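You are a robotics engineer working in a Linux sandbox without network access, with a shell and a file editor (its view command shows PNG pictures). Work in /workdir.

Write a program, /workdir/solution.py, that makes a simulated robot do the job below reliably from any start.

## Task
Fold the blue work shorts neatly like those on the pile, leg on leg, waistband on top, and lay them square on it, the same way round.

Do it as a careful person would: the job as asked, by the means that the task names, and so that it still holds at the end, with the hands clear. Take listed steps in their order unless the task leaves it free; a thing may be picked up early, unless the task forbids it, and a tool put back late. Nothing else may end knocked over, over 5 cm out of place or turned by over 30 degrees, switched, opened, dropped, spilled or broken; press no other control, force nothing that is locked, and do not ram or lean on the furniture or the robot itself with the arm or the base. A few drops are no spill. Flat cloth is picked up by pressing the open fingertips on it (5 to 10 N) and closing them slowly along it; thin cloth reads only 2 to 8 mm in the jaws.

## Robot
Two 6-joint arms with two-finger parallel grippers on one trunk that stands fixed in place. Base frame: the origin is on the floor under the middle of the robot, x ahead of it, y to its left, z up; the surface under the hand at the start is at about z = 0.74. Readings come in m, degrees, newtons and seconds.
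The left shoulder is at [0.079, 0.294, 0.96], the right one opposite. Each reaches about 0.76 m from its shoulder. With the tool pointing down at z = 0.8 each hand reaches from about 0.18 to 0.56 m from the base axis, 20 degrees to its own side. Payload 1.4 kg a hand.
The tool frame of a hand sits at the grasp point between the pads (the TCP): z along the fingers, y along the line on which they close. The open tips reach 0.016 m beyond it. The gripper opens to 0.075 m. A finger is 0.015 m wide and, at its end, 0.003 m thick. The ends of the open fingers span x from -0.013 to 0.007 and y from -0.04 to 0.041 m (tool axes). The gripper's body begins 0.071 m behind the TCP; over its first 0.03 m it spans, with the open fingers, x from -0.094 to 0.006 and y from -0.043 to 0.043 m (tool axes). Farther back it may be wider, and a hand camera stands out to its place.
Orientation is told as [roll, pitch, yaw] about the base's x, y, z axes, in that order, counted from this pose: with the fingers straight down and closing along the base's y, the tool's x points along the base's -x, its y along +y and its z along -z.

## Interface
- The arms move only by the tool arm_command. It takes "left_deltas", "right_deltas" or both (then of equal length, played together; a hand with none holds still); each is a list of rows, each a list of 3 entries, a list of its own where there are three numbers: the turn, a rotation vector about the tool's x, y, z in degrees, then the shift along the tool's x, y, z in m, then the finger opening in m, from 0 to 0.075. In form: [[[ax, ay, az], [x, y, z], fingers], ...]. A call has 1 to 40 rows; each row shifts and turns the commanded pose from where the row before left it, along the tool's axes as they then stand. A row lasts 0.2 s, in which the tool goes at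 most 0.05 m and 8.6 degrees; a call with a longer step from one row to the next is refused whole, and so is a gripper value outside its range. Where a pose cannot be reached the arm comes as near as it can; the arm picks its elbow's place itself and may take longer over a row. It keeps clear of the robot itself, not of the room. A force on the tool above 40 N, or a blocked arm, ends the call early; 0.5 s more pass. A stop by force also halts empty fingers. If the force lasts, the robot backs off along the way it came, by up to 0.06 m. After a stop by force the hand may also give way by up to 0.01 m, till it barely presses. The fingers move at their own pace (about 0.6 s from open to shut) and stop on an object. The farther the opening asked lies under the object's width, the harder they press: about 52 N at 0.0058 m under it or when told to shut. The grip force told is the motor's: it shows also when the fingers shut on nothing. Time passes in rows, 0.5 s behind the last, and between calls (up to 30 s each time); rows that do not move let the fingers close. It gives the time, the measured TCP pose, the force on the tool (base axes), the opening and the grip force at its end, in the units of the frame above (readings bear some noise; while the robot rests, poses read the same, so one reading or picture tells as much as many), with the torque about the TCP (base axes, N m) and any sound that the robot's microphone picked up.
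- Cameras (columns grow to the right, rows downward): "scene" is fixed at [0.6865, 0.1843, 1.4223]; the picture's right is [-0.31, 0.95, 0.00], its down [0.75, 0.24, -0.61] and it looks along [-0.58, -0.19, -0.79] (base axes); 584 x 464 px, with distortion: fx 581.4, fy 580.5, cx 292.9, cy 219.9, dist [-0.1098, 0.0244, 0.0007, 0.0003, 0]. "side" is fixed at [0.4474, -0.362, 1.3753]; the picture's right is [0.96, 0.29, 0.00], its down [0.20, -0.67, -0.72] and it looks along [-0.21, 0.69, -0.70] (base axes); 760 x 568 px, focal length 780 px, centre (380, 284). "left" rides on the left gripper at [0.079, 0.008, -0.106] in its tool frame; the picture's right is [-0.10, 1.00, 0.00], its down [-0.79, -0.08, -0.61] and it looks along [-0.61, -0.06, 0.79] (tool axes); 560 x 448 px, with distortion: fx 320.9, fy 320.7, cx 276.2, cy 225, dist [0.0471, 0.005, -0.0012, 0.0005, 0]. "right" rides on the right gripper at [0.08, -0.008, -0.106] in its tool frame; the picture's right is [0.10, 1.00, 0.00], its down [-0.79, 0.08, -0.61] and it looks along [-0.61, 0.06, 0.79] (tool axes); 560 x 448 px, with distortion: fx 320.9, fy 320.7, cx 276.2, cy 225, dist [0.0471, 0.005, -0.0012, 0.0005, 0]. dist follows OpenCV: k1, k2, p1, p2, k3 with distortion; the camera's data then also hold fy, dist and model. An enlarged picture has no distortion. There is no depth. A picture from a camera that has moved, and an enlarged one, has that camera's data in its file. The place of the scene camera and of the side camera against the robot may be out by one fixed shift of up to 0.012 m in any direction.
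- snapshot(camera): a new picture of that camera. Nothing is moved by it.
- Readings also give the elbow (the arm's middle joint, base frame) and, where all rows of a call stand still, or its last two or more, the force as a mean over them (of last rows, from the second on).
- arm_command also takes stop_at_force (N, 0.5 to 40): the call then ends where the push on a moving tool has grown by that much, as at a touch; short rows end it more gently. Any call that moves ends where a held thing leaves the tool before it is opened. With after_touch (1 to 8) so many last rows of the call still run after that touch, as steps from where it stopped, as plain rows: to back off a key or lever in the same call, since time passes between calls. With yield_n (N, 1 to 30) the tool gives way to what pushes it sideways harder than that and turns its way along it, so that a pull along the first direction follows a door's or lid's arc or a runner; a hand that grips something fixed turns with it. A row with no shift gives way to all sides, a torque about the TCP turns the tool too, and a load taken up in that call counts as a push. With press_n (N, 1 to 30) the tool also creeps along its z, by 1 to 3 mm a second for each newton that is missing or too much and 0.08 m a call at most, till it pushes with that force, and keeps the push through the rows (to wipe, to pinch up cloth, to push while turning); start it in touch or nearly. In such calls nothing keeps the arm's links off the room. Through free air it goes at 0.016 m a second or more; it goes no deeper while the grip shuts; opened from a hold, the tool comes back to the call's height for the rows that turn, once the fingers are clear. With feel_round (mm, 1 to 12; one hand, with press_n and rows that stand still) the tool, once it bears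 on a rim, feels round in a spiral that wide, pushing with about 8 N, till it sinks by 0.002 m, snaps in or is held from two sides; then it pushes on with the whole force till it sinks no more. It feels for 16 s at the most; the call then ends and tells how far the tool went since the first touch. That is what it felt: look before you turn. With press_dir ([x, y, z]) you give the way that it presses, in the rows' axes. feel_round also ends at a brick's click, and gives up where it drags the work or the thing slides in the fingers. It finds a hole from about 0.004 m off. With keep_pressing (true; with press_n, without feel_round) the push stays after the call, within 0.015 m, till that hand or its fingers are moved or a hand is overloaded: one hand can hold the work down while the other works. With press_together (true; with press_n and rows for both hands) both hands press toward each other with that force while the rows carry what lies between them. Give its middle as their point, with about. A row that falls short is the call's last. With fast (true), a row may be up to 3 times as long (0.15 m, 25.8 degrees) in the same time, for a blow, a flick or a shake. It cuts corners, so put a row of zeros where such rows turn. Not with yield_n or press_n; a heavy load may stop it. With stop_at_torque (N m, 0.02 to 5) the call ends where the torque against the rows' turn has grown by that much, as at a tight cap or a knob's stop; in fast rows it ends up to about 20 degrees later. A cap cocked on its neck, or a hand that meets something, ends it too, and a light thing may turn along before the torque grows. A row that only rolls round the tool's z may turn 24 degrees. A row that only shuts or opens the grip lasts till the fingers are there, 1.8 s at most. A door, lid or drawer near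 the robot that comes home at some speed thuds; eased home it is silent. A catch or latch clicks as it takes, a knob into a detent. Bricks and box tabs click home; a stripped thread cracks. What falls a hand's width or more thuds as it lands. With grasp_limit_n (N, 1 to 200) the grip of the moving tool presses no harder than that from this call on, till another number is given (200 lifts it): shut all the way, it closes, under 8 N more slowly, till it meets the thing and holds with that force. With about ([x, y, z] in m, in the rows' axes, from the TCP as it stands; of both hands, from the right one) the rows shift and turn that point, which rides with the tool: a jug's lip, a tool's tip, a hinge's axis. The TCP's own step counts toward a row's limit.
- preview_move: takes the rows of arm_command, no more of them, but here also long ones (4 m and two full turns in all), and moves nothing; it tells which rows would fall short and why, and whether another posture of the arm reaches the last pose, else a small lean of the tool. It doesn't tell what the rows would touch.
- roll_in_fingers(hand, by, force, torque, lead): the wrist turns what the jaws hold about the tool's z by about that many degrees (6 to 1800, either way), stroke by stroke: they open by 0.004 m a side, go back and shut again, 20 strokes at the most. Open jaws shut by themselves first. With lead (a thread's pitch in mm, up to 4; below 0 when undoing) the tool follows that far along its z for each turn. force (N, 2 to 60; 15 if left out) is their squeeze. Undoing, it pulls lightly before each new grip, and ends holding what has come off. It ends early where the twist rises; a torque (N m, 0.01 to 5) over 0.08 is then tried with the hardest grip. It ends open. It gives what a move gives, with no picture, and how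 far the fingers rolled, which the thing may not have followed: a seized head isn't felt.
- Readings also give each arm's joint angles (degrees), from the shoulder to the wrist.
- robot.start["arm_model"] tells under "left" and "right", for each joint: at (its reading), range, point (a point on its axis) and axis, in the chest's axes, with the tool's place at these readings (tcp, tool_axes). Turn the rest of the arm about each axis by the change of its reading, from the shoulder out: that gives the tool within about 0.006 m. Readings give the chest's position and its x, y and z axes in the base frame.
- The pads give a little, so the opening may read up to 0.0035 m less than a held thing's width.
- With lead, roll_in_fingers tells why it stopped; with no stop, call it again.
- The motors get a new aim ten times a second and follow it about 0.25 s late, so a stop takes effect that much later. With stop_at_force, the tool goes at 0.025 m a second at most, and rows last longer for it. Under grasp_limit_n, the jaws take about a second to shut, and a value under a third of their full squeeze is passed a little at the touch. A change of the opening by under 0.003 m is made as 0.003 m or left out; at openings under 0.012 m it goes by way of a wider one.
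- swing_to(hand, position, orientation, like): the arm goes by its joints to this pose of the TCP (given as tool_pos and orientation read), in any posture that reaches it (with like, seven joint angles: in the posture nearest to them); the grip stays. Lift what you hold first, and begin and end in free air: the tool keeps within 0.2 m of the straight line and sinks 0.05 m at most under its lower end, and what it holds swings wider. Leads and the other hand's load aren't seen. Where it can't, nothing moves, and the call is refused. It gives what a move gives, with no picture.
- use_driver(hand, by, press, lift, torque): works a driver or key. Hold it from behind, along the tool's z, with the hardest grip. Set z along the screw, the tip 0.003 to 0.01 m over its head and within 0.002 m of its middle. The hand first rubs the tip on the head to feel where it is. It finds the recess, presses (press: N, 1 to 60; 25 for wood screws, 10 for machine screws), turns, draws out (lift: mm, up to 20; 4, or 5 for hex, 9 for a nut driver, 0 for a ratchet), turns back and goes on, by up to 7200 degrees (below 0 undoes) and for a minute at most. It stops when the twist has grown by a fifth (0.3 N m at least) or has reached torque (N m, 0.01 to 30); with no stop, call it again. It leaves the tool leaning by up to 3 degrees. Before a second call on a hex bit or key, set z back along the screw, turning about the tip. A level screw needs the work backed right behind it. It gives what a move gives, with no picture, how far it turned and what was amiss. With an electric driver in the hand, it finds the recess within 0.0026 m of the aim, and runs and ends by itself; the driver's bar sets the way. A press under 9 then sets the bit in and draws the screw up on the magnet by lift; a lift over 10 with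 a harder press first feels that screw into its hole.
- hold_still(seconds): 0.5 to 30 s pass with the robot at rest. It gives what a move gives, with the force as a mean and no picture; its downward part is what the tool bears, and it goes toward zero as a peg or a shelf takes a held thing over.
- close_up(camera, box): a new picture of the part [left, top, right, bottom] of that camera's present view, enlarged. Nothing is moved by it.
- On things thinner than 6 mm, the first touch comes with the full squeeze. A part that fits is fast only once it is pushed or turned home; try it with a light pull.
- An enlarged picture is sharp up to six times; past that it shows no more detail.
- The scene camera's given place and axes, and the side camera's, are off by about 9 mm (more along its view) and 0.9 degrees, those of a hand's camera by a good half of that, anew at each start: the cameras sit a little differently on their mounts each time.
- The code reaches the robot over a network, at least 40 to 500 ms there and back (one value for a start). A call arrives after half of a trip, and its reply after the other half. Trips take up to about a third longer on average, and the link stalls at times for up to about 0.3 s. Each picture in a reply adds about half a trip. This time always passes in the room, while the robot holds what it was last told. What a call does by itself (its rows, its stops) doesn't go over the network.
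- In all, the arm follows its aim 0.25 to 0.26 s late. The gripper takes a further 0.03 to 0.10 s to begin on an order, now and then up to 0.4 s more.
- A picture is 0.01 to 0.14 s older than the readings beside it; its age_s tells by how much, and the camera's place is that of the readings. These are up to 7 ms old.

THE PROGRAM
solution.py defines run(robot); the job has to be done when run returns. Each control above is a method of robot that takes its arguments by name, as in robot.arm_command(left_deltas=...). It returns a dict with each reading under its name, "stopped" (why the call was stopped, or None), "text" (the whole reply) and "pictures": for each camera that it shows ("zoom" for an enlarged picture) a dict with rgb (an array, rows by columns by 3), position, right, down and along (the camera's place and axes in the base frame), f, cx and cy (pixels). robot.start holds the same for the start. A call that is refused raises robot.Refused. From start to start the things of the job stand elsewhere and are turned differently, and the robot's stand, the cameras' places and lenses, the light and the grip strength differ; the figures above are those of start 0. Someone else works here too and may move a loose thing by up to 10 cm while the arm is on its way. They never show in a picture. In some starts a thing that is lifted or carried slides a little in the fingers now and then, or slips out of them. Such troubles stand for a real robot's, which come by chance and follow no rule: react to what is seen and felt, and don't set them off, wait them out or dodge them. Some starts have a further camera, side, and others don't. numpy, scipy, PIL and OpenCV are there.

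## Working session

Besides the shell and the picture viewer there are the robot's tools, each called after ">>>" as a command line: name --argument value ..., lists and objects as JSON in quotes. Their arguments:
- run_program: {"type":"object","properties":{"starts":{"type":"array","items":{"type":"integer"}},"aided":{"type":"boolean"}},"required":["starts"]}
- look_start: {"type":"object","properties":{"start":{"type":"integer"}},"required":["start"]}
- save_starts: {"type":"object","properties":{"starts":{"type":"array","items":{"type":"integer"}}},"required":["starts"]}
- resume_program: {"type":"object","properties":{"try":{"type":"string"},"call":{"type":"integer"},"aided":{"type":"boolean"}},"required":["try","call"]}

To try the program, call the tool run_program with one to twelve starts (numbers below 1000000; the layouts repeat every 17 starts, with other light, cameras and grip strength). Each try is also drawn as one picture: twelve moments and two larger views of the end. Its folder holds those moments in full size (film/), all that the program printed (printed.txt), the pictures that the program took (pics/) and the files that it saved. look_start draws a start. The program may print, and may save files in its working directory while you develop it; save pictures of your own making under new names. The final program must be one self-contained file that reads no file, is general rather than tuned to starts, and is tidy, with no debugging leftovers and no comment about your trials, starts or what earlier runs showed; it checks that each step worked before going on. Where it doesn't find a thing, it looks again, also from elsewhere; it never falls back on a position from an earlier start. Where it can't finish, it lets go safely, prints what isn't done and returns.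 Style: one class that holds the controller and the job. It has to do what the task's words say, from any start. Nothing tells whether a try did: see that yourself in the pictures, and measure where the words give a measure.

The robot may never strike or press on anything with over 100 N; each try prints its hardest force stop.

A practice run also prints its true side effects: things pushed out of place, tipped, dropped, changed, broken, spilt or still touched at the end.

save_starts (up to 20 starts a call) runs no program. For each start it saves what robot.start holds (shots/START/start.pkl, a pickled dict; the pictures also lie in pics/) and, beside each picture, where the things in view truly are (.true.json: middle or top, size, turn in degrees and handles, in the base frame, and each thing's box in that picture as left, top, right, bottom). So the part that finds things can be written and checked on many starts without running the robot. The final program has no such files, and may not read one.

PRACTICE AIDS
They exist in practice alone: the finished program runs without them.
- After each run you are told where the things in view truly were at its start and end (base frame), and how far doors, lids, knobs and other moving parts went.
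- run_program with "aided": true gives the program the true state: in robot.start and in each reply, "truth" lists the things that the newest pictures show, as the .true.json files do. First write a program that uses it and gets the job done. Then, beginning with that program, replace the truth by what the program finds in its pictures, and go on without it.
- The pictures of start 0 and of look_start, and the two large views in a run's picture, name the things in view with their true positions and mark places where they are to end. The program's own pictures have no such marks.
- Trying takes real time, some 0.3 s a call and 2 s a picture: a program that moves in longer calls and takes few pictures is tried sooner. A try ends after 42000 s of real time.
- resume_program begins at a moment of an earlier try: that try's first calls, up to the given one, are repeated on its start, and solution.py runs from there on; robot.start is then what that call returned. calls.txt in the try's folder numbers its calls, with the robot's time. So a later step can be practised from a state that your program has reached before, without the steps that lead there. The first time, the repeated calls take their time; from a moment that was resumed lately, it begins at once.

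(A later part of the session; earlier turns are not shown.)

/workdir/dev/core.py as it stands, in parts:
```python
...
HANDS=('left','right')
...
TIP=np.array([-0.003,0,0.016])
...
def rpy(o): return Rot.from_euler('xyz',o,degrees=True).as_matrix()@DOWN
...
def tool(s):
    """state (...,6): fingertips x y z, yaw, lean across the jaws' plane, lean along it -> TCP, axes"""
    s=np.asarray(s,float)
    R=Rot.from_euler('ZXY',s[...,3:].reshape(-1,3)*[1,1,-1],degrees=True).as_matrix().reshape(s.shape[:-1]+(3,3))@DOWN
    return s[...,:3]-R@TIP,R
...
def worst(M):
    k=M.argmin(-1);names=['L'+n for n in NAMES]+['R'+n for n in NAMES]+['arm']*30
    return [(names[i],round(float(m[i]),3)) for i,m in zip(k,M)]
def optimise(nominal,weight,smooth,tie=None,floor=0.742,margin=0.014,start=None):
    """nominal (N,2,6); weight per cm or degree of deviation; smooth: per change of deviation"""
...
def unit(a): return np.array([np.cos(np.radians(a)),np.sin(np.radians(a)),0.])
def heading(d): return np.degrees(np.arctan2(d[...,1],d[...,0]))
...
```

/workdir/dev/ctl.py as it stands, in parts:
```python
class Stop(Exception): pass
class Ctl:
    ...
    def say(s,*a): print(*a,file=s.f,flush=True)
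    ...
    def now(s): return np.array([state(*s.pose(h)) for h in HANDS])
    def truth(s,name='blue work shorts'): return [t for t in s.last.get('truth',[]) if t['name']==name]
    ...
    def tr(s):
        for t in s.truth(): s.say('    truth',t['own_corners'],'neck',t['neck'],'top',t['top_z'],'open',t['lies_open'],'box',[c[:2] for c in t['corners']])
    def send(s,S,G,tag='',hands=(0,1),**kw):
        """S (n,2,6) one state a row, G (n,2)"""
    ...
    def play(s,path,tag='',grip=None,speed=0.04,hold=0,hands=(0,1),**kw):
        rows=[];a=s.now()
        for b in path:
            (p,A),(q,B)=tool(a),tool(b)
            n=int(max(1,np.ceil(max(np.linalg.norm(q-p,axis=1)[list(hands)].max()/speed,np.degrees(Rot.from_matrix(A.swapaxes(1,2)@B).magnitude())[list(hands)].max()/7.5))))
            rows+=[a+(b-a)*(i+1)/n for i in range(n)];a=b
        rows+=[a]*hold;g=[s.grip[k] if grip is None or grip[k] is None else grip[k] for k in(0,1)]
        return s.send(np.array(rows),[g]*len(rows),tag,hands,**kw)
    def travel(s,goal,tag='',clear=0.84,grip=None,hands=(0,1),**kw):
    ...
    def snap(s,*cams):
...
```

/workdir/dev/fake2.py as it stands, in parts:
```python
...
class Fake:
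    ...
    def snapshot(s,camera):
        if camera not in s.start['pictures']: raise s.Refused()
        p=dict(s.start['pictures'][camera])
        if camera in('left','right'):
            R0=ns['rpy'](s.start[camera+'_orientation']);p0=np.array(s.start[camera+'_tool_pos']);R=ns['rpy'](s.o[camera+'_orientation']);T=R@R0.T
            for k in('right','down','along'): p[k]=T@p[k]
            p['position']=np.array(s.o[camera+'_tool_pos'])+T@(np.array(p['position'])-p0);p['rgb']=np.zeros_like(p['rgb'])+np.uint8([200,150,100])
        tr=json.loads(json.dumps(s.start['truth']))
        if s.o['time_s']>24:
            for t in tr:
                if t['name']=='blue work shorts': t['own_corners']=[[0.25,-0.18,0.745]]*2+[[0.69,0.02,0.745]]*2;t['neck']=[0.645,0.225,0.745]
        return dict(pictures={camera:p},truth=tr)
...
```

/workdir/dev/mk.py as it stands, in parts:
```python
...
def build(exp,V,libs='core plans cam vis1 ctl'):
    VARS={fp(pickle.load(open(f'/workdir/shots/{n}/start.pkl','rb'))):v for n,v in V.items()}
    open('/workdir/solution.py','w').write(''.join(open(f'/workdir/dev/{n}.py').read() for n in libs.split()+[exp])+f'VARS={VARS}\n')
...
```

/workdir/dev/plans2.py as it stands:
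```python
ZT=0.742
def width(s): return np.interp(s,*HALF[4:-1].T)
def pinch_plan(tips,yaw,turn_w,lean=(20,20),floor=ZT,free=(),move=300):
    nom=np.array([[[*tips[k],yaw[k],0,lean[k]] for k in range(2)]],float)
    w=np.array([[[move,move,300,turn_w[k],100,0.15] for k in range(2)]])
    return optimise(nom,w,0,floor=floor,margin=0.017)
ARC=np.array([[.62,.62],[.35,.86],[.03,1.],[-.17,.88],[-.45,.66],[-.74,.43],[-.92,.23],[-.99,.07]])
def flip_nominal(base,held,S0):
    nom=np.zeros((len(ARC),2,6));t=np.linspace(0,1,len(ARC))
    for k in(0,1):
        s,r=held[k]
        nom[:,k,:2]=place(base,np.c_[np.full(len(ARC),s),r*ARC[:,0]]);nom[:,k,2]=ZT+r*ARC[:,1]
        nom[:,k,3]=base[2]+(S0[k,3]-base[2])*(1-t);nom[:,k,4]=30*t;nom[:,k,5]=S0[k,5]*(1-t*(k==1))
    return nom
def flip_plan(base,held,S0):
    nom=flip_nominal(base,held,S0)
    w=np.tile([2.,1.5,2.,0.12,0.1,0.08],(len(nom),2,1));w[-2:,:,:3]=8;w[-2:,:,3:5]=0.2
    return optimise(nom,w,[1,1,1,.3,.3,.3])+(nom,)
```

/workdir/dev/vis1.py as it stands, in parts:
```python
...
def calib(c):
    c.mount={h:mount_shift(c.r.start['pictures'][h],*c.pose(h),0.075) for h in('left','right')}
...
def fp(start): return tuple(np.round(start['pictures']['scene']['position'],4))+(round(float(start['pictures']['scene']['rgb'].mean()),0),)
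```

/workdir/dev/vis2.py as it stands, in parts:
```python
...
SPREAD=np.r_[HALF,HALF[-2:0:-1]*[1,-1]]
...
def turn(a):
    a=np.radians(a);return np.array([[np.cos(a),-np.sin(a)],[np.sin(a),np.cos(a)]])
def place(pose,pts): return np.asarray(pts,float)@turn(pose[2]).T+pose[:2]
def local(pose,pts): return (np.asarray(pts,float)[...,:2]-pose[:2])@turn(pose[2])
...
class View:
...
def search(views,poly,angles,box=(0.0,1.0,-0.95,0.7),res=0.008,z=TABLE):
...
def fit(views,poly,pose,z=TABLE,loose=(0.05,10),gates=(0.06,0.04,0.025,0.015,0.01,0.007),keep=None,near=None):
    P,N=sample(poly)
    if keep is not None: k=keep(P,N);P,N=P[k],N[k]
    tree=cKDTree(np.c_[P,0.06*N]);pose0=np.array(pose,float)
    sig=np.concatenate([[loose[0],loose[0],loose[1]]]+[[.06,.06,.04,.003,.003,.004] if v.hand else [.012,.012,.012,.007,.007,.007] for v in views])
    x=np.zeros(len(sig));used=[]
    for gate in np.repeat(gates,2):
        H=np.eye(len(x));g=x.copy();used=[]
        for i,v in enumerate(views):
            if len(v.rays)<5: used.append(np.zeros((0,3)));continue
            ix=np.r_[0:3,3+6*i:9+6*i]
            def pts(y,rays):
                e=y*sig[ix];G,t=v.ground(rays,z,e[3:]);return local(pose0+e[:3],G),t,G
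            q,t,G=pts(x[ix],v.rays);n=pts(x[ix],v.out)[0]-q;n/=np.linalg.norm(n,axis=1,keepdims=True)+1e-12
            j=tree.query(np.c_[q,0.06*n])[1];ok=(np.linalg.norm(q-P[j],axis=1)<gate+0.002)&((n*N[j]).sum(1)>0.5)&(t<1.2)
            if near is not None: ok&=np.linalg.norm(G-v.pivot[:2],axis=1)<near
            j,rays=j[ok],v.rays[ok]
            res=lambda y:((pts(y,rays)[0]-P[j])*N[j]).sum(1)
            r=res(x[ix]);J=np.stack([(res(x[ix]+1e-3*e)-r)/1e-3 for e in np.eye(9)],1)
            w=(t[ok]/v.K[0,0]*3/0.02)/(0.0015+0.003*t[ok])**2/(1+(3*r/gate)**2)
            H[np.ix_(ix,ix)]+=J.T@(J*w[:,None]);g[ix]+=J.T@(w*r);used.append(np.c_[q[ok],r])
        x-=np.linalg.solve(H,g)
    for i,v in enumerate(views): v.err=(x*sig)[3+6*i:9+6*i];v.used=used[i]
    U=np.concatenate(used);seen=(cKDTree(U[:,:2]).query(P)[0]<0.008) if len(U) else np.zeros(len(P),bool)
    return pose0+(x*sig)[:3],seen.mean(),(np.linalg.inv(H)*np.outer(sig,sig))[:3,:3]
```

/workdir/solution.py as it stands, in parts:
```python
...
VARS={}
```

```bash
cd /workdir; cat > tmp/t2.py <<'EOF'
for n in 'core cam vis1 vis2 plans2'.split(): exec(open(f'/workdir/dev/{n}.py').read())
S0=np.array([[0,0,0,-15,0,35],[0,0,0,72,0,30.]])
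for sw in (0.45,0.39):
  held=[(sw,width(sw)-0.035),(0.035,0.29)]
  for base in [(0.195,0.09,0),(0.195,0.09,8),(0.17,0.06,10),(0.195,0.03,15),(0.17,0.0,15),(0.195,-0.03,22),(0.17,-0.05,22),(0.195,-0.1,30),(0.25,0.09,15),(0.22,0.09,10),(0.22,-0.03,28)]:
    S,M,c,nom=flip_plan(np.array(base),held,S0)
    print(sw,base,'cost %4.0f'%c,'dev',(100*np.linalg.norm(S-nom,axis=-1,keepdims=True)[...,0]*0+100*np.linalg.norm((S-nom)[...,:3],axis=-1)).T.round().astype(int).tolist(),'end',S[-1,:,3:].round().astype(int).tolist(),'apex',S[2,1,3:].round(),'%.3f'%M.min())
EOF
OMP_NUM_THREADS=1 python3 tmp/t2.py; grep -h -m1 -A0 truth runs/009_start0/log.txt
```

```text
0.45 (0.195, 0.09, 0) cost  180 dev [[1, 0, 0, 0, 0, 0, 0, 1], [2, 1, 0, 0, 0, 0, 0, 0]] end [[-26, 16, 51], [3, 25, -17]] apex [52.  7. 33.] 0.014
0.45 (0.195, 0.09, 8) cost   98 dev [[1, 0, 0, 0, 0, 0, 0, 0], [2, 1, 0, 0, 0, 0, 0, 0]] end [[-13, 16, 50], [9, 30, -1]] apex [57.  8. 30.] 0.014
0.45 (0.17, 0.06, 10) cost   63 dev [[0, 0, 0, 0, 0, 0, 0, 0], [1, 0, 0, 0, 0, 0, 0, 0]] end [[-9, 16, 50], [12, 30, -4]] apex [56.  9. 28.] 0.014
0.45 (0.195, 0.03, 15) cost  122 dev [[0, 0, 0, 0, 0, 0, 0, 0], [1, 0, 0, 0, 0, 0, 0, 0]] end [[-11, 9, 51], [15, 30, 0]] apex [56.  8. 22.] 0.014
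0.45 (0.17, 0.0, 15) cost  106 dev [[0, 0, 0, 0, 0, 0, 0, 0], [0, 0, 0, 0, 0, 0, 0, 0]] end [[-11, 9, 50], [15, 30, 0]] apex [56.  9. 21.] 0.014
0.45 (0.195, -0.03, 22) cost  154 dev [[0, 0, 0, 0, 0, 0, 0, 0], [0, 0, 0, 0, 0, 0, 0, 0]] end [[-7, 3, 51], [22, 30, 0]] apex [58.  9. 21.] 0.014
0.45 (0.17, -0.05, 22) cost  123 dev [[0, 0, 0, 0, 0, 0, 0, 0], [0, 0, 0, 0, 0, 0, 0, 0]] end [[-4, 4, 50], [22, 30, 0]] apex [58.  9. 21.] 0.014
0.45 (0.195, -0.1, 30) cost  172 dev [[0, 0, 0, 0, 0, 0, 0, 0], [0, 0, 0, 0, 0, 0, 0, 0]] end [[2, -3, 50], [30, 30, 0]] apex [60.  9. 21.] 0.014
0.45 (0.25, 0.09, 15) cost  379 dev [[2, 0, 0, 0, 0, 0, 0, 1], [5, 1, 1, 0, 0, 0, 0, 0]] end [[-16, 10, 54], [15, 30, 0]] apex [55.  8. 24.] 0.014
0.45 (0.22, 0.09, 10) cost  207 dev [[1, 0, 0, 0, 0, 0, 0, 1], [4, 1, 0, 0, 0, 0, 0, 0]] end [[-17, 12, 51], [10, 30, 0]] apex [54.  9. 26.] 0.014
0.45 (0.22, -0.03, 28) cost  150 dev [[0, 0, 0, 0, 0, 0, 0, 0], [0, 0, 0, 0, 0, 0, 0, 0]] end [[0, 1, 51], [28, 30, 0]] apex [59.  9. 21.] 0.014
0.39 (0.195, 0.09, 0) cost   81 dev [[0, 0, 0, 0, 0, 0, 0, 0], [1, 1, 0, 0, 0, 0, 0, 0]] end [[-17, 18, 51], [4, 30, -17]] apex [52. 15. 32.] 0.014
0.39 (0.195, 0.09, 8) cost   51 dev [[0, 0, 0, 0, 0, 0, 0, 0], [1, 1, 0, 0, 0, 0, 0, 0]] end [[-7, 19, 50], [9, 31, -1]] apex [54. 15. 31.] 0.014
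0.39 (0.17, 0.06, 10) cost   55 dev [[0, 0, 0, 0, 0, 0, 0, 0], [1, 1, 0, 0, 0, 0, 0, 0]] end [[-4, 17, 50], [12, 30, -5]] apex [54.  8. 24.] 0.014
0.39 (0.195, 0.03, 15) cost   80 dev [[0, 0, 0, 0, 0, 0, 0, 0], [0, 0, 0, 0, 0, 0, 0, 0]] end [[-7, 11, 51], [15, 30, 1]] apex [56.  9. 24.] 0.014
0.39 (0.17, 0.0, 15) cost   84 dev [[0, 0, 0, 0, 0, 0, 0, 0], [0, 0, 0, 0, 0, 0, 0, 0]] end [[-8, 10, 51], [15, 30, 0]] apex [56.  9. 21.] 0.014
0.39 (0.195, -0.03, 22) cost  130 dev [[0, 0, 0, 0, 0, 0, 0, 0], [0, 0, 0, 0, 0, 0, 0, 0]] end [[-5, 3, 51], [22, 30, 0]] apex [58.  9. 21.] 0.014
0.39 (0.17, -0.05, 22) cost  118 dev [[0, 0, 0, 0, 0, 0, 0, 0], [0, 0, 0, 0, 0, 0, 0, 0]] end [[-4, 5, 51], [22, 30, 0]] apex [58.  9. 21.] 0.014
0.39 (0.195, -0.1, 30) cost  183 dev [[0, 0, 0, 0, 0, 0, 0, 0], [0, 0, 0, 0, 0, 0, 0, 0]] end [[1, -5, 51], [30, 30, 0]] apex [60.  9. 21.] 0.014
0.39 (0.25, 0.09, 15) cost  105 dev [[0, 0, 0, 0, 0, 0, 0, 0], [1, 0, 0, 0, 0, 0, 0, 0]] end [[-10, 13, 52], [15, 31, 4]] apex [56. 13. 29.] 0.014
0.39 (0.22, 0.09, 10) cost   72 dev [[0, 0, 0, 0, 0, 0, 0, 0], [1, 0, 0, 0, 0, 0, 0, 0]] end [[-9, 16, 51], [10, 31, 4]] apex [54. 14. 31.] 0.014
0.39 (0.22, -0.03, 28) cost  135 dev [[0, 0, 0, 0, 0, 0, 0, 0], [0, 0, 0, 0, 0, 0, 0, 0]] end [[1, 2, 51], [28, 30, 0]] apex [59.  9. 21.] 0.014
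    truth [[0.217, 0.395, 0.744], [0.225, -0.224, 0.744], [0.694, -0.076, 0.746], [0.687, 0.245, 0.751]] neck [0.672, 0.094, 0.778] top 0.784 open 0.95 box [[0.217, 0.395], [0.225, -0.224], [0.694, -0.076], [0.687, 0.245]]
```

```bash
cd /workdir; grep -H "^gap" runs/009_*/log.txt | cut -c1-90; grep -h -A8 "press" runs/009_start2/log.txt | cut -c1-230 | head -12; python3 - <<'EOF'
import json,glob
j=json.load(open(sorted(glob.glob('/workdir/shots/0/pics/*scene.true.json'))[0]));j=j if isinstance(j,list) else j.get('things',j)
for t in j: print({k:v for k,v in t.items() if k not in('box',)})
EOF
```

```text
runs/009_start0/log.txt:gap 0.07600000000000003 0.13150000000000006
runs/009_start11/log.txt:gap -0.018499999999999968 0.02400000000000007
runs/009_start14/log.txt:gap -0.06899999999999996 -0.024499999999999925
runs/009_start15/log.txt:gap -0.023999999999999973 0.02450000000000007
runs/009_start16/log.txt:gap -0.025999999999999975 0.020500000000000067
runs/009_start2/log.txt:gap -0.039499999999999987 0.008500000000000056
runs/009_start4/log.txt:gap -0.13049999999999998 -0.09099999999999994
runs/009_start5/log.txt:gap 0.06300000000000001 0.11100000000000006
runs/009_start6/log.txt:gap 0.06850000000000002 0.11400000000000006
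runs/009_start7/log.txt:gap 0.06850000000000002 0.11050000000000006
runs/009_start8/log.txt:gap 0.0010000000000000078 0.05600000000000006
runs/009_start9/log.txt:gap 0.07800000000000003 0.12600000000000006
#8 press t=13.9 wall=114 | [ 0.623 -0.012  0.744] [-0. -1. 40.] F[-9.  4.  3.] w0.0749 0 | [ 0.304 -0.015  0.743] [-0. -0.  1.] F[-1. -1.  8.] w0.0749 0 
    snap ('right',) 9
#10 shut t=20.1 wall=364 | [ 0.623 -0.012  0.744] [-0. -1. 40.] F[-6.  3.  4.] w0.0749 0 | [ 0.3   -0.026  0.743] [ 0. -2. -0.] F[ 0. -3.  9.] w0.0000 43 
#11 shut t=27.1 wall=641 | [ 0.637 -0.017  0.744] [-0. -1. 41.] F[-3.  2.  5.] w0.0141 2 | [ 0.304 -0.023  0.744] [ 0. -2.  1.] F[ 0. -0.  4.] w0.0000 43 stopped in row 15 (left hand): the held thing left the tool; the commanded p
#12 shut t=33.1 wall=822 | [ 0.636 -0.015  0.743] [-0. -1. 41.] F[-6.  1.  7.] w0.0068 24 | [ 0.305 -0.022  0.744] [ 0. -1.  1.] F[ 2. -0.  3.] w0.0000 42 
    snap ('left', 'right') 14
    truth [[0.234, 0.307, 0.745], [0.195, -0.295, 0.744], [0.675, -0.183, 0.746], [0.698, 0.143, 0.753]] neck [0.671, -0.036, 0.744] top 0.779 open 0.95 box [[0.195, -0.295], [0.675, -0.183], [0.698, 0.143], [0.234, 0.307]]
STOP empty
{'name': 'blue work shorts', 'centre': [0.433, 0.09, 0.743], 'corners': [[0.195, 0.407, 0.746], [0.195, -0.227, 0.746], [0.675, -0.108, 0.747], [0.674, 0.285, 0.751]], 'top_z': 0.758, 'own_corners': [[0.195, 0.407, 0.746], [0.195, -0.227, 0.746], [0.675, -0.108, 0.747], [0.674, 0.285, 0.751]], 'lies_open': 1.0, 'neck': [0.675, 0.09, 0.742]}
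{'name': 'yellow duster', 'centre': [0.342, 0.558, 0.756], 'corners': [[0.325, 0.656, 0.772], [0.343, 0.424, 0.741], [0.389, 0.457, 0.746], [0.416, 0.662, 0.752]], 'top_z': 0.787, 'own_corners': [[0.371, 0.53, 0.743], [0.343, 0.424, 0.741], [0.267, 0.576, 0.766], [0.403, 0.657, 0.741]], 'lies_open': 0.28}
{'name': 'folded blue shorts', 'centre': [0.419, -0.413, 0.764], 'size': [0.317, 0.278, 0.016], 'yaw': -84.0, 'tilt': 0, 'foot_top_z': [0.756, 0.772]}
{'name': 'folded blue shorts', 'centre': [0.424, -0.407, 0.748], 'size': [0.317, 0.278, 0.016], 'yaw': -87.0, 'tilt': 0, 'foot_top_z': [0.74, 0.756]}
```

```bash
cd /workdir; python3 - <<'EOF'
s=open('dev/vis2.py').read()
s=s.replace("[[.06,.06,.04,.003,.003,.004] if v.hand","[([.06,.06,.04,.007,.007,.006] if near is None else [.05,.05,.04,1e-4,1e-4,.005]) if v.hand")
open('dev/vis2.py','w').write(s)
EOF
cat > dev/ctl2.py <<'EOF'
def raised(S,d): return S+np.array([0,0,d,0,0,0])
def handview(c,h,pic,rd=None):
    rd=rd or c.last;p,R=np.array(rd[h+'_tool_pos']),rpy(rd[h+'_orientation']);return View(pic,p+R@TIP,R@c.mount[h])
def views(c,*cams):
    out=[]
    for k in cams:
        for pic in c.snap(k): out.append(handview(c,k,pic) if k in HANDS else View(pic))
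    return out
def truepose(c):
    K=np.array(c.truth()[0]['own_corners'])[:,:2];a=heading(K[2]-K[1])-heading(np.array([0.48,0.118]))
    return np.r_[K[1]-turn(a)@[0,-0.317],a]
def one_plan(c,k,tips,yaw,turn_w=0.3,lean=25,floor=ZT,move=300,other=None):
    nom=c.now()[None].copy()
    if other is not None: nom[0,1-k]=other
    nom[0,k]=[*tips,yaw,0,lean];w=np.full((1,2,6),300.);w[0,k]=[move,move,300,turn_w,100,0.15]
    S,M,_=optimise(nom,w,0,floor=floor,margin=0.012);c.say('plan',S[0,k],worst(M));return S[0]
def down_of(c,k): return (c.pose(HANDS[k])[1].T@[0,0,-1.]).tolist()
def touch(c,k,force):
    c.send(np.array([c.now()]*3),[list(c.grip)]*3,'press',(k,),press_n=force,press_dir=down_of(c,k))
def gather(c,k,force,step,sign):
    """sign: the finger (+1: on the tool's +y) that stays where it is"""
    h=HANDS[k]
    for _ in range(3):
        w0=c.last[h+'_grip_width'];ws=np.r_[np.arange(w0-step,0.011,-step),0.];S=np.array([c.now()]*len(ws));R=tool(S[0,k])[1]
        S[:,k,:2]+=sign*np.outer(w0-np.maximum(ws,0.006),R[:2,1])/2
        if c.send(S,[[w,w] for w in ws],'shut',(k,),press_n=force,press_dir=down_of(c,k)): break
    return c.last[h+'_grip_width']>0.0008
EOF
cat > dev/e7.py <<'EOF'
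LOOK=np.array([[0.40,0.33,1.06,-45,5,22],[0.40,-0.25,1.06,45,-5,22]])
def pinch_at(c,k,pose,spot,yaw,w0,sign,step,poly=SPREAD,force=7,hover=True):
    """spot: garment coordinates of the finger that stays"""
    def aim(pose):
        y=pose[2]+yaw
        for _ in range(2):
            tip=np.r_[place(pose,spot),ZT]-sign*w0/2*unit(y+90);S=one_plan(c,k,tip,pose[2]+yaw,move=8);y=S[k,3]
        return S
    S=aim(pose);g=[None,None];g[k]=w0
    H=S.copy();H[k,2]+=0.05
    c.travel(H,'hover',clear=0.83,hands=(k,),grip=g,hold=1)
    v=views(c,HANDS[k]);p,cov,C=fit(v,poly,pose,loose=(0.02,4),near=0.25,gates=(0.04,0.025,0.015,0.01,0.007));c.say('local',p,cov,np.sqrt(np.diag(C)),'err',np.degrees(v[0].err[:3]),v[0].err[5]);c.tr()
    S=aim(p);S[k,2]+=0.012
    c.play([S],'aim',hold=1,hands=(k,));touch(c,k,force);c.snap(HANDS[k])
    n=c.now()[k];held=local(p,n[:2]+sign*w0/2*unit(n[3]+90)[:2])
    ok=gather(c,k,force,step,sign);c.say('held',held,'now',local(p,c.now()[k,:2]),ok);c.snap(HANDS[k]);c.tr()
    return ok,held,p
def job(c):
    calib(c)
    V=VARS[min(VARS,key=lambda k:np.abs(np.array(k)-fp(c.r.start)).sum())];c.say('variant',V)
    slide,wh,sw,ww,out,step,endyaw,sweep=V
    st=c.r.start;W=[handview(c,h,st['pictures'][h]) for h in HANDS]+[View(st['pictures'][k]) for k in('scene','side') if k in st['pictures']]
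    c.travel(LOOK,'look');W+=views(c,'left','right')
    pose,cov,_=fit(W,SPREAD,search(W,SPREAD,range(-30,31,5))[0]);c.say('pose',pose,cov,truepose(c))
    corner=place(pose,[0.05,0.295]);short=corner[1]-0.33
    if short>0.015 and slide=='push':
        S=one_plan(c,1,[max(0.255,corner[0]),0.31,ZT],75,lean=40);S[1,2]+=0.012
        c.travel(S,'hover',clear=0.83,hands=(1,),grip=(None,0.03),hold=1);touch(c,1,4)
        S=c.now();S[1,:2]+=[0.02,-short];c.play([S],'slide',speed=0.012,hands=(1,),press_n=4,press_dir=down_of(c,1))
        c.play([raised(c.now(),0.06)],'up',hands=(1,));W=views(c,'left','right','scene','side');c.tr()
        pose=fit(W,SPREAD,pose+[0.02,-short,0],keep=lambda P,N:P[:,1]>0)[0];c.say('pose',pose,truepose(c))
    if short>0.015 and slide=='pinch':
        ok,held,p=pinch_at(c,1,pose,[0.08,0.32-pose[1]],75,0.05,-1,step)
        S=c.now();A=raised(S,0.03);A[1,1]-=0.02;B=A.copy();B[1,1]-=short;C=raised(B,-0.02)
        c.play([A,B,C],'draw',speed=0.025,hands=(1,));c.play([c.now()],'open',grip=(None,0.05),hands=(1,));c.play([raised(c.now(),0.06)],'up',hands=(1,))
        W=views(c,'left','right','scene','side');c.tr()
        K=np.array(c.truth()[0]['own_corners'])[0,:2];hp=pose.copy();hp[:2]+=K-place(pose,[0,0.317])
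    else: hp=pose
    sh=max(wh-0.006,0.243+wh/2-place(hp,[0,0.3])[0])
    ok,hem,p=pinch_at(c,1,hp,[sh,0.292],72,wh,-1,step)
    if not ok: raise Stop('hem empty')
    ok,waist,p=pinch_at(c,0,pose,[sw-(0.01 if sw<0.44 else 0),width(sw)+out-ww],-5 if sw>0.44 else -20,ww,-1,step)
    if not ok: raise Stop('waist empty')
    held=[waist,hem]
    base=np.array([max(0.195,pose[0]-0.045),max(pose[1],0.04+0.35*pose[1]),0.])
    while np.linalg.norm(place(base,waist*[1,-1])-[0.06,0.3])>0.67: base[2]+=1
    S,M,_,nom=flip_plan(base,held,c.now());c.say('base',base,worst(M))
    A=c.now();A[:,:3]+=(S[0,:,:3]-A[:,:3])*[0.1,0.0,0.55];A[:,3:]+=(S[0,:,3:]-A[:,3:])*0.4;A[1,1]-=0.03
    P,M,_=optimise(np.array([c.now(),A,S[0]]),np.array([300,1,300.])[:,None,None]*[1,1,1,.2,.2,.2],0.1);c.say(worst(M))
    if not c.play(P[1:],'lift',speed=0.03): raise Stop('lift')
    c.snap('left','right','scene','side');c.tr();base=truepose(c);c.say('base now',base)
    S0=c.now();S,M,_,nom=flip_plan(base,held,S0,endyaw)
    if not c.play(S[1:3],'apex',speed=0.03): raise Stop('apex')
    c.snap('scene','side')
    if not c.play(S[3:6],'over',speed=0.03): raise Stop('over')
    v=views(c,'left','right');c.snap('scene','side');c.tr();base=truepose(c);c.say('base now',base)
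    S,M,_,nom=flip_plan(base,held,S0,endyaw);c.say('short',(S-nom)[-1,:,:3].ravel())
    for k in(0,1):
        p,cov,C=fit(v[k:k+1],SPREAD,base,loose=(0.02,3),near=0.3,gates=(0.04,0.025,0.015,0.01,0.007),keep=lambda P,N:P[:,1]<-0.08)
        d=place(p,held[k]*[1,-1])-place(base,held[k]*[1,-1]);c.say('local',k,d,cov)
        if np.linalg.norm(d)<0.025: S[6:,k,:2]+=d
    c.play(S[6:],'lay',speed=0.025,hold=1);c.snap('left','right','scene','side');c.tr()
    c.play([c.now()],'open',grip=(0.04,0.04),hold=1);c.snap('left','right')
    A=c.now();A[1,:3]+=sweep*unit(base[2]-90);B=raised(A,0.06);B[0,0]-=0.02
    c.play([A,B],'up',speed=0.025)
    c.travel([[0.42,base[1]+0.25,1.06,-60,5,22],[0.40,base[1]-0.42,1.06,60,-5,22]],'look',clear=0.85,grip=(0.075,0.075));c.snap('left','right','scene','side');c.tr()
    K=np.array(c.truth()[0]['own_corners'])[:,:2];b=truepose(c);print(V,'hem',local(b,K[0])-[0,-0.317],'waist',local(b,K[3])-[0.48,-0.199],'top',c.truth()[0]['top_z'])
EOF
python3 - <<'EOF'
s=open('dev/plans2.py').read()
s=s.replace("def flip_nominal(base,held,S0):","def flip_nominal(base,held,S0,endyaw=0):").replace("    return nom\n","    if endyaw: nom[:,1,3]=S0[1,3]+(base[2]+endyaw-S0[1,3])*t;nom[:,1,4]=0;nom[:,1,5]=S0[1,5]+(45-S0[1,5])*t\n    return nom\n")
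s=s.replace("def flip_plan(base,held,S0):\n    nom=flip_nominal(base,held,S0)","def flip_plan(base,held,S0,endyaw=0):\n    nom=flip_nominal(base,held,S0,endyaw)")
open('dev/plans2.py','w').write(s)
s=open('dev/fake2.py').read()
s=s.replace("if s.o['time_s']>24:","if 0:")
open('dev/fake2.py','w').write(s)
import sys;sys.path.insert(0,'dev');from mk import *
# slide,wh,sw,ww,out,step,endyaw,sweep
V={0:('push',0.04,0.455,0.05,0.008,0.004,0,0.04),
 5:('pinch',0.04,0.42,0.05,0.008,0.004,70,0.0),
 7:('push',0.055,0.39,0.05,0.008,0.004,70,0.04),
 9:('pinch',0.05,0.455,0.04,0.008,0.004,0,0.0),
 6:('none',0.05,0.42,0.06,0.008,0.004,0,0.04),
 8:('push',0.04,0.455,0.05,-0.008,0.004,70,0.0),
 2:('none',0.04,0.455,0.05,0.008,0.006,0,0.04),
 11:('none',0.055,0.42,0.04,0.008,0.004,70,0.04),
 15:('none',0.03,0.39,0.05,-0.008,0.004,0,0.0),
 14:('none',0.04,0.42,0.05,0.008,0.004,0,0.0),
 4:('none',0.05,0.455,0.06,0.008,0.006,70,0.0),
 13:('none',0.04,0.39,0.05,0.008,0.004,0,0.04)}
build('e7',V,'core cam vis1 vis2 plans2 ctl ctl2')
EOF
OMP_NUM_THREADS=1 python3 dev/fake2.py 0; OMP_NUM_THREADS=1 python3 dev/fake2.py 5 7 9 6 8 2 11 15 14 4 13
```

```text
('push', 0.04, 0.455, 0.05, 0.008, 0.004, 0, 0.04) hem [0.001 0.634] waist [0.    0.393] top 0.758
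0 variant ('push', 0.04, 0.455, 0.05, 0.008, 0.004, 0, 0.04)
#1 look t=3.3 wall=0 | [0.4  0.33 1.06] [-45.   5.  22.] F[-0.  1.  1.] w0.0750 0 | [ 0.4  -0.25  1.06] [45. -5. 22.] F[-1. -0. -1.] w0.0750 0
pose [ 0.195  0.089 -0.182] 0.8613861386138614 [0.194 0.09  0.113]
plan [ 0.255  0.31   0.742 75.     0.    40.   ] [('Lq4', 0.024)]
#4 hover t=7.8 wall=0 | [0.4  0.33 1.06] [-45.   5.  22.] F[-0.  1.  1.] w0.0750 0 | [0.255 0.31  0.754] [75.  0. 40.] F[-1. -0. -1.] w0.0300 0
#5 press t=8.9 wall=0 | [0.4  0.33 1.06] [-45.   5.  22.] F[-0.  1.  1.] w0.0750 0 | [0.255 0.31  0.754] [75.  0. 40.] F[-1. -0. -1.] w0.0300 0
#6 slide t=10.4 wall=0 | [0.4  0.33 1.06] [-45.   5.  22.] F[-0.  1.  1.] w0.0750 0 | [0.275 0.256 0.754] [75.  0. 40.] F[-1. -0. -1.] w0.0300 0
#7 up t=11.3 wall=0 | [0.4  0.33 1.06] [-45.   5.  22.] F[-0.  1.  1.] w0.0750 0 | [0.275 0.256 0.814] [75.  0. 40.] F[-1. -0. -1.] w0.0300 0
pose [ 0.192  0.081 -0.166] [0.194 0.09  0.113]
plan [ 0.24   0.359  0.742 76.129  0.    45.893] [('Rfloor', 0.012)]
plan [ 0.24   0.359  0.742 76.133  0.    45.885] [('Rfloor', 0.012)]
#12 hover t=13.6 wall=1 | [0.4  0.33 1.06] [-45.   5.  22.] F[-0.  1.  1.] w0.0750 0 | [0.24  0.358 0.792] [76.  0. 46.] F[-1. -0. -1.] w0.0400 0
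local [ 0.192  0.081 -0.166] 0.0 [0.02 0.02 4.  ] err [0. 0. 0.] 0.0
plan [ 0.24   0.359  0.742 76.129  0.    45.893] [('Rfloor', 0.012)]
plan [ 0.24   0.359  0.742 76.133  0.    45.885] [('Rfloor', 0.012)]
#14 aim t=14.5 wall=1 | [0.4  0.33 1.06] [-45.   5.  22.] F[-0.  1.  1.] w0.0750 0 | [0.24  0.359 0.754] [76.  0. 46.] F[-1. -0. -1.] w0.0400 0
#15 press t=15.6 wall=1 | [0.4  0.33 1.06] [-45.   5.  22.] F[-0.  1.  1.] w0.0750 0 | [0.24  0.359 0.754] [76.  0. 46.] F[-1. -0. -1.] w0.0400 0
#17 shut t=17.7 wall=1 | [0.4  0.33 1.06] [-45.   5.  22.] F[-0.  1.  1.] w0.0750 0 | [0.257 0.355 0.754] [76.  0. 46.] F[-1. -0. -1.] w0.0040 0
held [0.067 0.274] now [0.064 0.274] True
plan [ 0.649  0.261  0.742 -4.728  0.    44.69 ] [('Rstretch', 0.011)]
plan [ 0.649  0.261  0.742 -4.735  0.    44.579] [('Rstretch', 0.011)]
#19 hover t=21.0 wall=1 | [0.649 0.261 0.792] [-5.  0. 45.] F[-0.  1.  1.] w0.0500 0 | [0.257 0.355 0.754] [76.  0. 46.] F[-1. -0. -1.] w0.0040 0
local [ 0.192  0.081 -0.166] 0.0 [0.02 0.02 4.  ] err [0. 0. 0.] 0.0
plan [ 0.649  0.261  0.742 -4.728  0.    44.69 ] [('Rstretch', 0.011)]
plan [ 0.649  0.261  0.742 -4.735  0.    44.579] [('Rstretch', 0.011)]
#21 aim t=21.9 wall=1 | [0.649 0.261 0.754] [-5.  0. 45.] F[-0.  1.  1.] w0.0500 0 | [0.257 0.355 0.754] [76.  0. 46.] F[-1. -0. -1.] w0.0040 0
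#22 press t=23.0 wall=1 | [0.649 0.261 0.754] [-5.  0. 45.] F[-0.  1.  1.] w0.0500 0 | [0.257 0.355 0.754] [76.  0. 46.] F[-1. -0. -1.] w0.0040 0
#24 shut t=25.5 wall=1 | [0.647 0.239 0.754] [-5.  0. 45.] F[-0.  1.  1.] w0.0040 0 | [0.257 0.355 0.754] [76.  0. 46.] F[-1. -0. -1.] w0.0040 0
held [0.455 0.157] now [0.455 0.16 ] True
base [ 0.195  0.081 14.   ] [('arm', 0.014), ('arm', 0.015), ('arm', 0.038), ('arm', 0.059), ('Lstretch', 0.056), ('Lstretch', 0.029), ('Lstretch', 0.014), ('Lfloor', 0.014)]
[('Rstretch', 0.012), ('arm', 0.014), ('arm', 0.014)]
#26 lift t=27.4 wall=1 | [0.612 0.285 0.84 ] [-7. -2. 49.] F[-0.  1.  1.] w0.0040 0 | [0.219 0.259 0.909] [78. -3. 51.] F[-1. -0. -1.] w0.0040 0
base now [0.194 0.09  0.113]
#31 apex t=29.7 wall=1 | [0.649 0.096 0.899] [-9.  4. 53.] F[-0.  1.  1.] w0.0040 0 | [0.261 0.097 1.015] [57.  9. 42.] F[-1. -0. -1.] w0.0040 0
#34 over t=32.4 wall=1 | [ 0.649 -0.025  0.81 ] [-12.  15.  53.] F[-0.  1.  1.] w0.0040 0 | [ 0.262 -0.112  0.86 ] [23. 21. 13.] F[-1. -0. -1.] w0.0040 0
base now [0.194 0.09  0.113]
short [-0.002  0.002  0.004  0.    -0.     0.   ]
local 0 [0. 0.] 0.0
local 1 [0. 0.] 0.0
#39 lay t=34.1 wall=1 | [ 0.647 -0.063  0.757] [-27.  17.  51.] F[-0.  1.  1.] w0.0040 0 | [ 0.262 -0.181  0.761] [ 2. 30. -6.] F[-1. -0. -1.] w0.0040 0
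#44 open t=35.0 wall=1 | [ 0.647 -0.063  0.757] [-27.  17.  51.] F[-0.  1.  1.] w0.0400 0 | [ 0.262 -0.181  0.761] [ 2. 30. -6.] F[-1. -0. -1.] w0.0400 0
#47 up t=36.5 wall=1 | [ 0.627 -0.063  0.817] [-27.  17.  51.] F[-0.  1.  1.] w0.0400 0 | [ 0.262 -0.221  0.821] [ 2. 30. -6.] F[-1. -0. -1.] w0.0400 0
travel tight look [('Lstretch', 0.028), ('Lstretch', 0.034), ('Rfoot', 0.074), ('Rq4', 0.071), ('Rq4', 0.054), ('Rq4', 0.04), ('Rq4', 0.028), ('Rq4', 0.017), ('Lq4', 0.003)]
#48 look t=39.8 wall=1 | [0.42  0.34  1.059] [-60.   5.  22.] F[-0.  1.  1.] w0.0750 0 | [ 0.4   -0.33   1.059] [60. -5. 22.] F[-1. -0. -1.] w0.0750 0

('pinch', 0.04, 0.42, 0.05, 0.008, 0.004, 70, 0.0) hem [0.001 0.634] waist [0.    0.393] top 0.758
5 travel tight look [('Lstretch', 0.025), ('Lstretch', 0.034), ('Rplat', 0.06), ('Rplat', 0.101), ('Rq4', 0.104), ('Rq4', 0.075), ('Rq4', 0.047), ('Lq4', 0.017), ('Lq4', 0.003)]

('push', 0.055, 0.39, 0.05, 0.008, 0.004, 70, 0.04) hem [0.001 0.634] waist [0.    0.393] top 0.758
7 travel tight look [('Lstretch', 0.024), ('Lstretch', 0.033), ('Rplat', 0.064), ('Rplat', 0.103), ('Rq4', 0.1), ('Rq4', 0.073), ('Rq4', 0.046), ('Lq4', 0.017), ('Lq4', 0.003)]

('pinch', 0.05, 0.455, 0.04, 0.008, 0.004, 0, 0.0) hem [0.001 0.634] waist [0.    0.393] top 0.758
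9 travel tight look [('Lstretch', 0.03), ('Lstretch', 0.038), ('Rfoot', 0.078), ('Rq4', 0.088), ('Rq4', 0.065), ('Rq4', 0.047), ('Rq4', 0.032), ('Rq4', 0.017), ('Lq4', 0.003)]

('none', 0.05, 0.42, 0.06, 0.008, 0.004, 0, 0.04) hem [0.001 0.634] waist [0.    0.393] top 0.758
6 travel tight look [('Lstretch', 0.033), ('Lstretch', 0.043), ('Lstretch', 0.089), ('Rq4', 0.092), ('Rq4', 0.068), ('Rq4', 0.049), ('Rq4', 0.033), ('Rq4', 0.017), ('Lq4', 0.003)]

('push', 0.04, 0.455, 0.05, -0.008, 0.004, 70, 0.0) hem [0.001 0.634] waist [0.    0.393] top 0.758
8 travel tight look [('Lstretch', 0.027), ('Lstretch', 0.033), ('Rplat', 0.062), ('Rplat', 0.101), ('Rq4', 0.084), ('Rq4', 0.061), ('Rq4', 0.039), ('Rq4', 0.017), ('Rq4', -0.004)]

('none', 0.04, 0.455, 0.05, 0.008, 0.006, 0, 0.04) hem [0.001 0.634] waist [0.    0.393] top 0.758
2 travel tight look [('Lstretch', 0.031), ('Lstretch', 0.04), ('Rq4', 0.069), ('Rq4', 0.053), ('Rq4', 0.04), ('Rq4', 0.029), ('Rq4', 0.021), ('Rq4', 0.017), ('Rq4', -0.018)]

('none', 0.055, 0.42, 0.04, 0.008, 0.004, 70, 0.04) hem [0.001 0.634] waist [0.    0.393] top 0.758
11 travel tight look [('Rq6', 0.015), ('Rq6', 0.019), ('Rq6', 0.036), ('Rq6', 0.051), ('Rq4', 0.06), ('Rq4', 0.044), ('Rq4', 0.029), ('Rq4', 0.017), ('Rq4', -0.018)]

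('none', 0.03, 0.39, 0.05, -0.008, 0.004, 0, 0.0) hem [0.001 0.634] waist [0.    0.393] top 0.758
15 travel tight look [('Lstretch', 0.025), ('Lstretch', 0.03), ('Lstretch', 0.071), ('Rq4', 0.054), ('Rq4', 0.04), ('Rq4', 0.03), ('Rq4', 0.022), ('Rq4', 0.017), ('Rq4', -0.018)]

('none', 0.04, 0.42, 0.05, 0.008, 0.004, 0, 0.0) hem [0.001 0.634] waist [0.    0.393] top 0.758
14 travel tight look [('Lstretch', 0.034), ('Lstretch', 0.044), ('Rq4', 0.064), ('Rq4', 0.047), ('Rq4', 0.035), ('Rq4', 0.025), ('Rq4', 0.017), ('Rq4', 0.017), ('Rq4', -0.035)]

('none', 0.05, 0.455, 0.06, 0.008, 0.006, 70, 0.0) hem [0.001 0.634] waist [0.    0.393] top 0.758
4 travel tight look [('Rq6', 0.014), ('Rq6', 0.017), ('Rq6', 0.025), ('Rq6', 0.032), ('Rq6', 0.04), ('Rq4', 0.028), ('Rq4', 0.017), ('Rq4', 0.017), ('Rq4', -0.089)]

('none', 0.04, 0.39, 0.05, 0.008, 0.004, 0, 0.04) hem [0.001 0.634] waist [0.    0.393] top 0.758
13 travel tight look [('Lstretch', 0.037), ('Lstretch', 0.049), ('Rq4', 0.05), ('Rq4', 0.037), ('Rq4', 0.025), ('Rq4', 0.017), ('Rq4', 0.017), ('Rq4', 0.017), ('Rq4', -0.089)]
```

```bash
cd /workdir; sed -i 's/\[\[0.42,base\[1\]+0.25,1.06,-60,5,22\],\[0.40,base\[1\]-0.42,1.06,60,-5,22\]\]/[[0.42,0.33,1.05,-50,5,25],[0.40,-0.27,1.05,45,-5,25]]/' dev/e7.py solution.py; OMP_NUM_THREADS=1 python3 dev/fake2.py 4 8 | cut -c1-200
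```

```text
('none', 0.05, 0.455, 0.06, 0.008, 0.006, 70, 0.0) hem [0.001 0.634] waist [0.    0.393] top 0.758
4 
('push', 0.04, 0.455, 0.05, -0.008, 0.004, 70, 0.0) hem [0.001 0.634] waist [0.    0.393] top 0.758
8 
```

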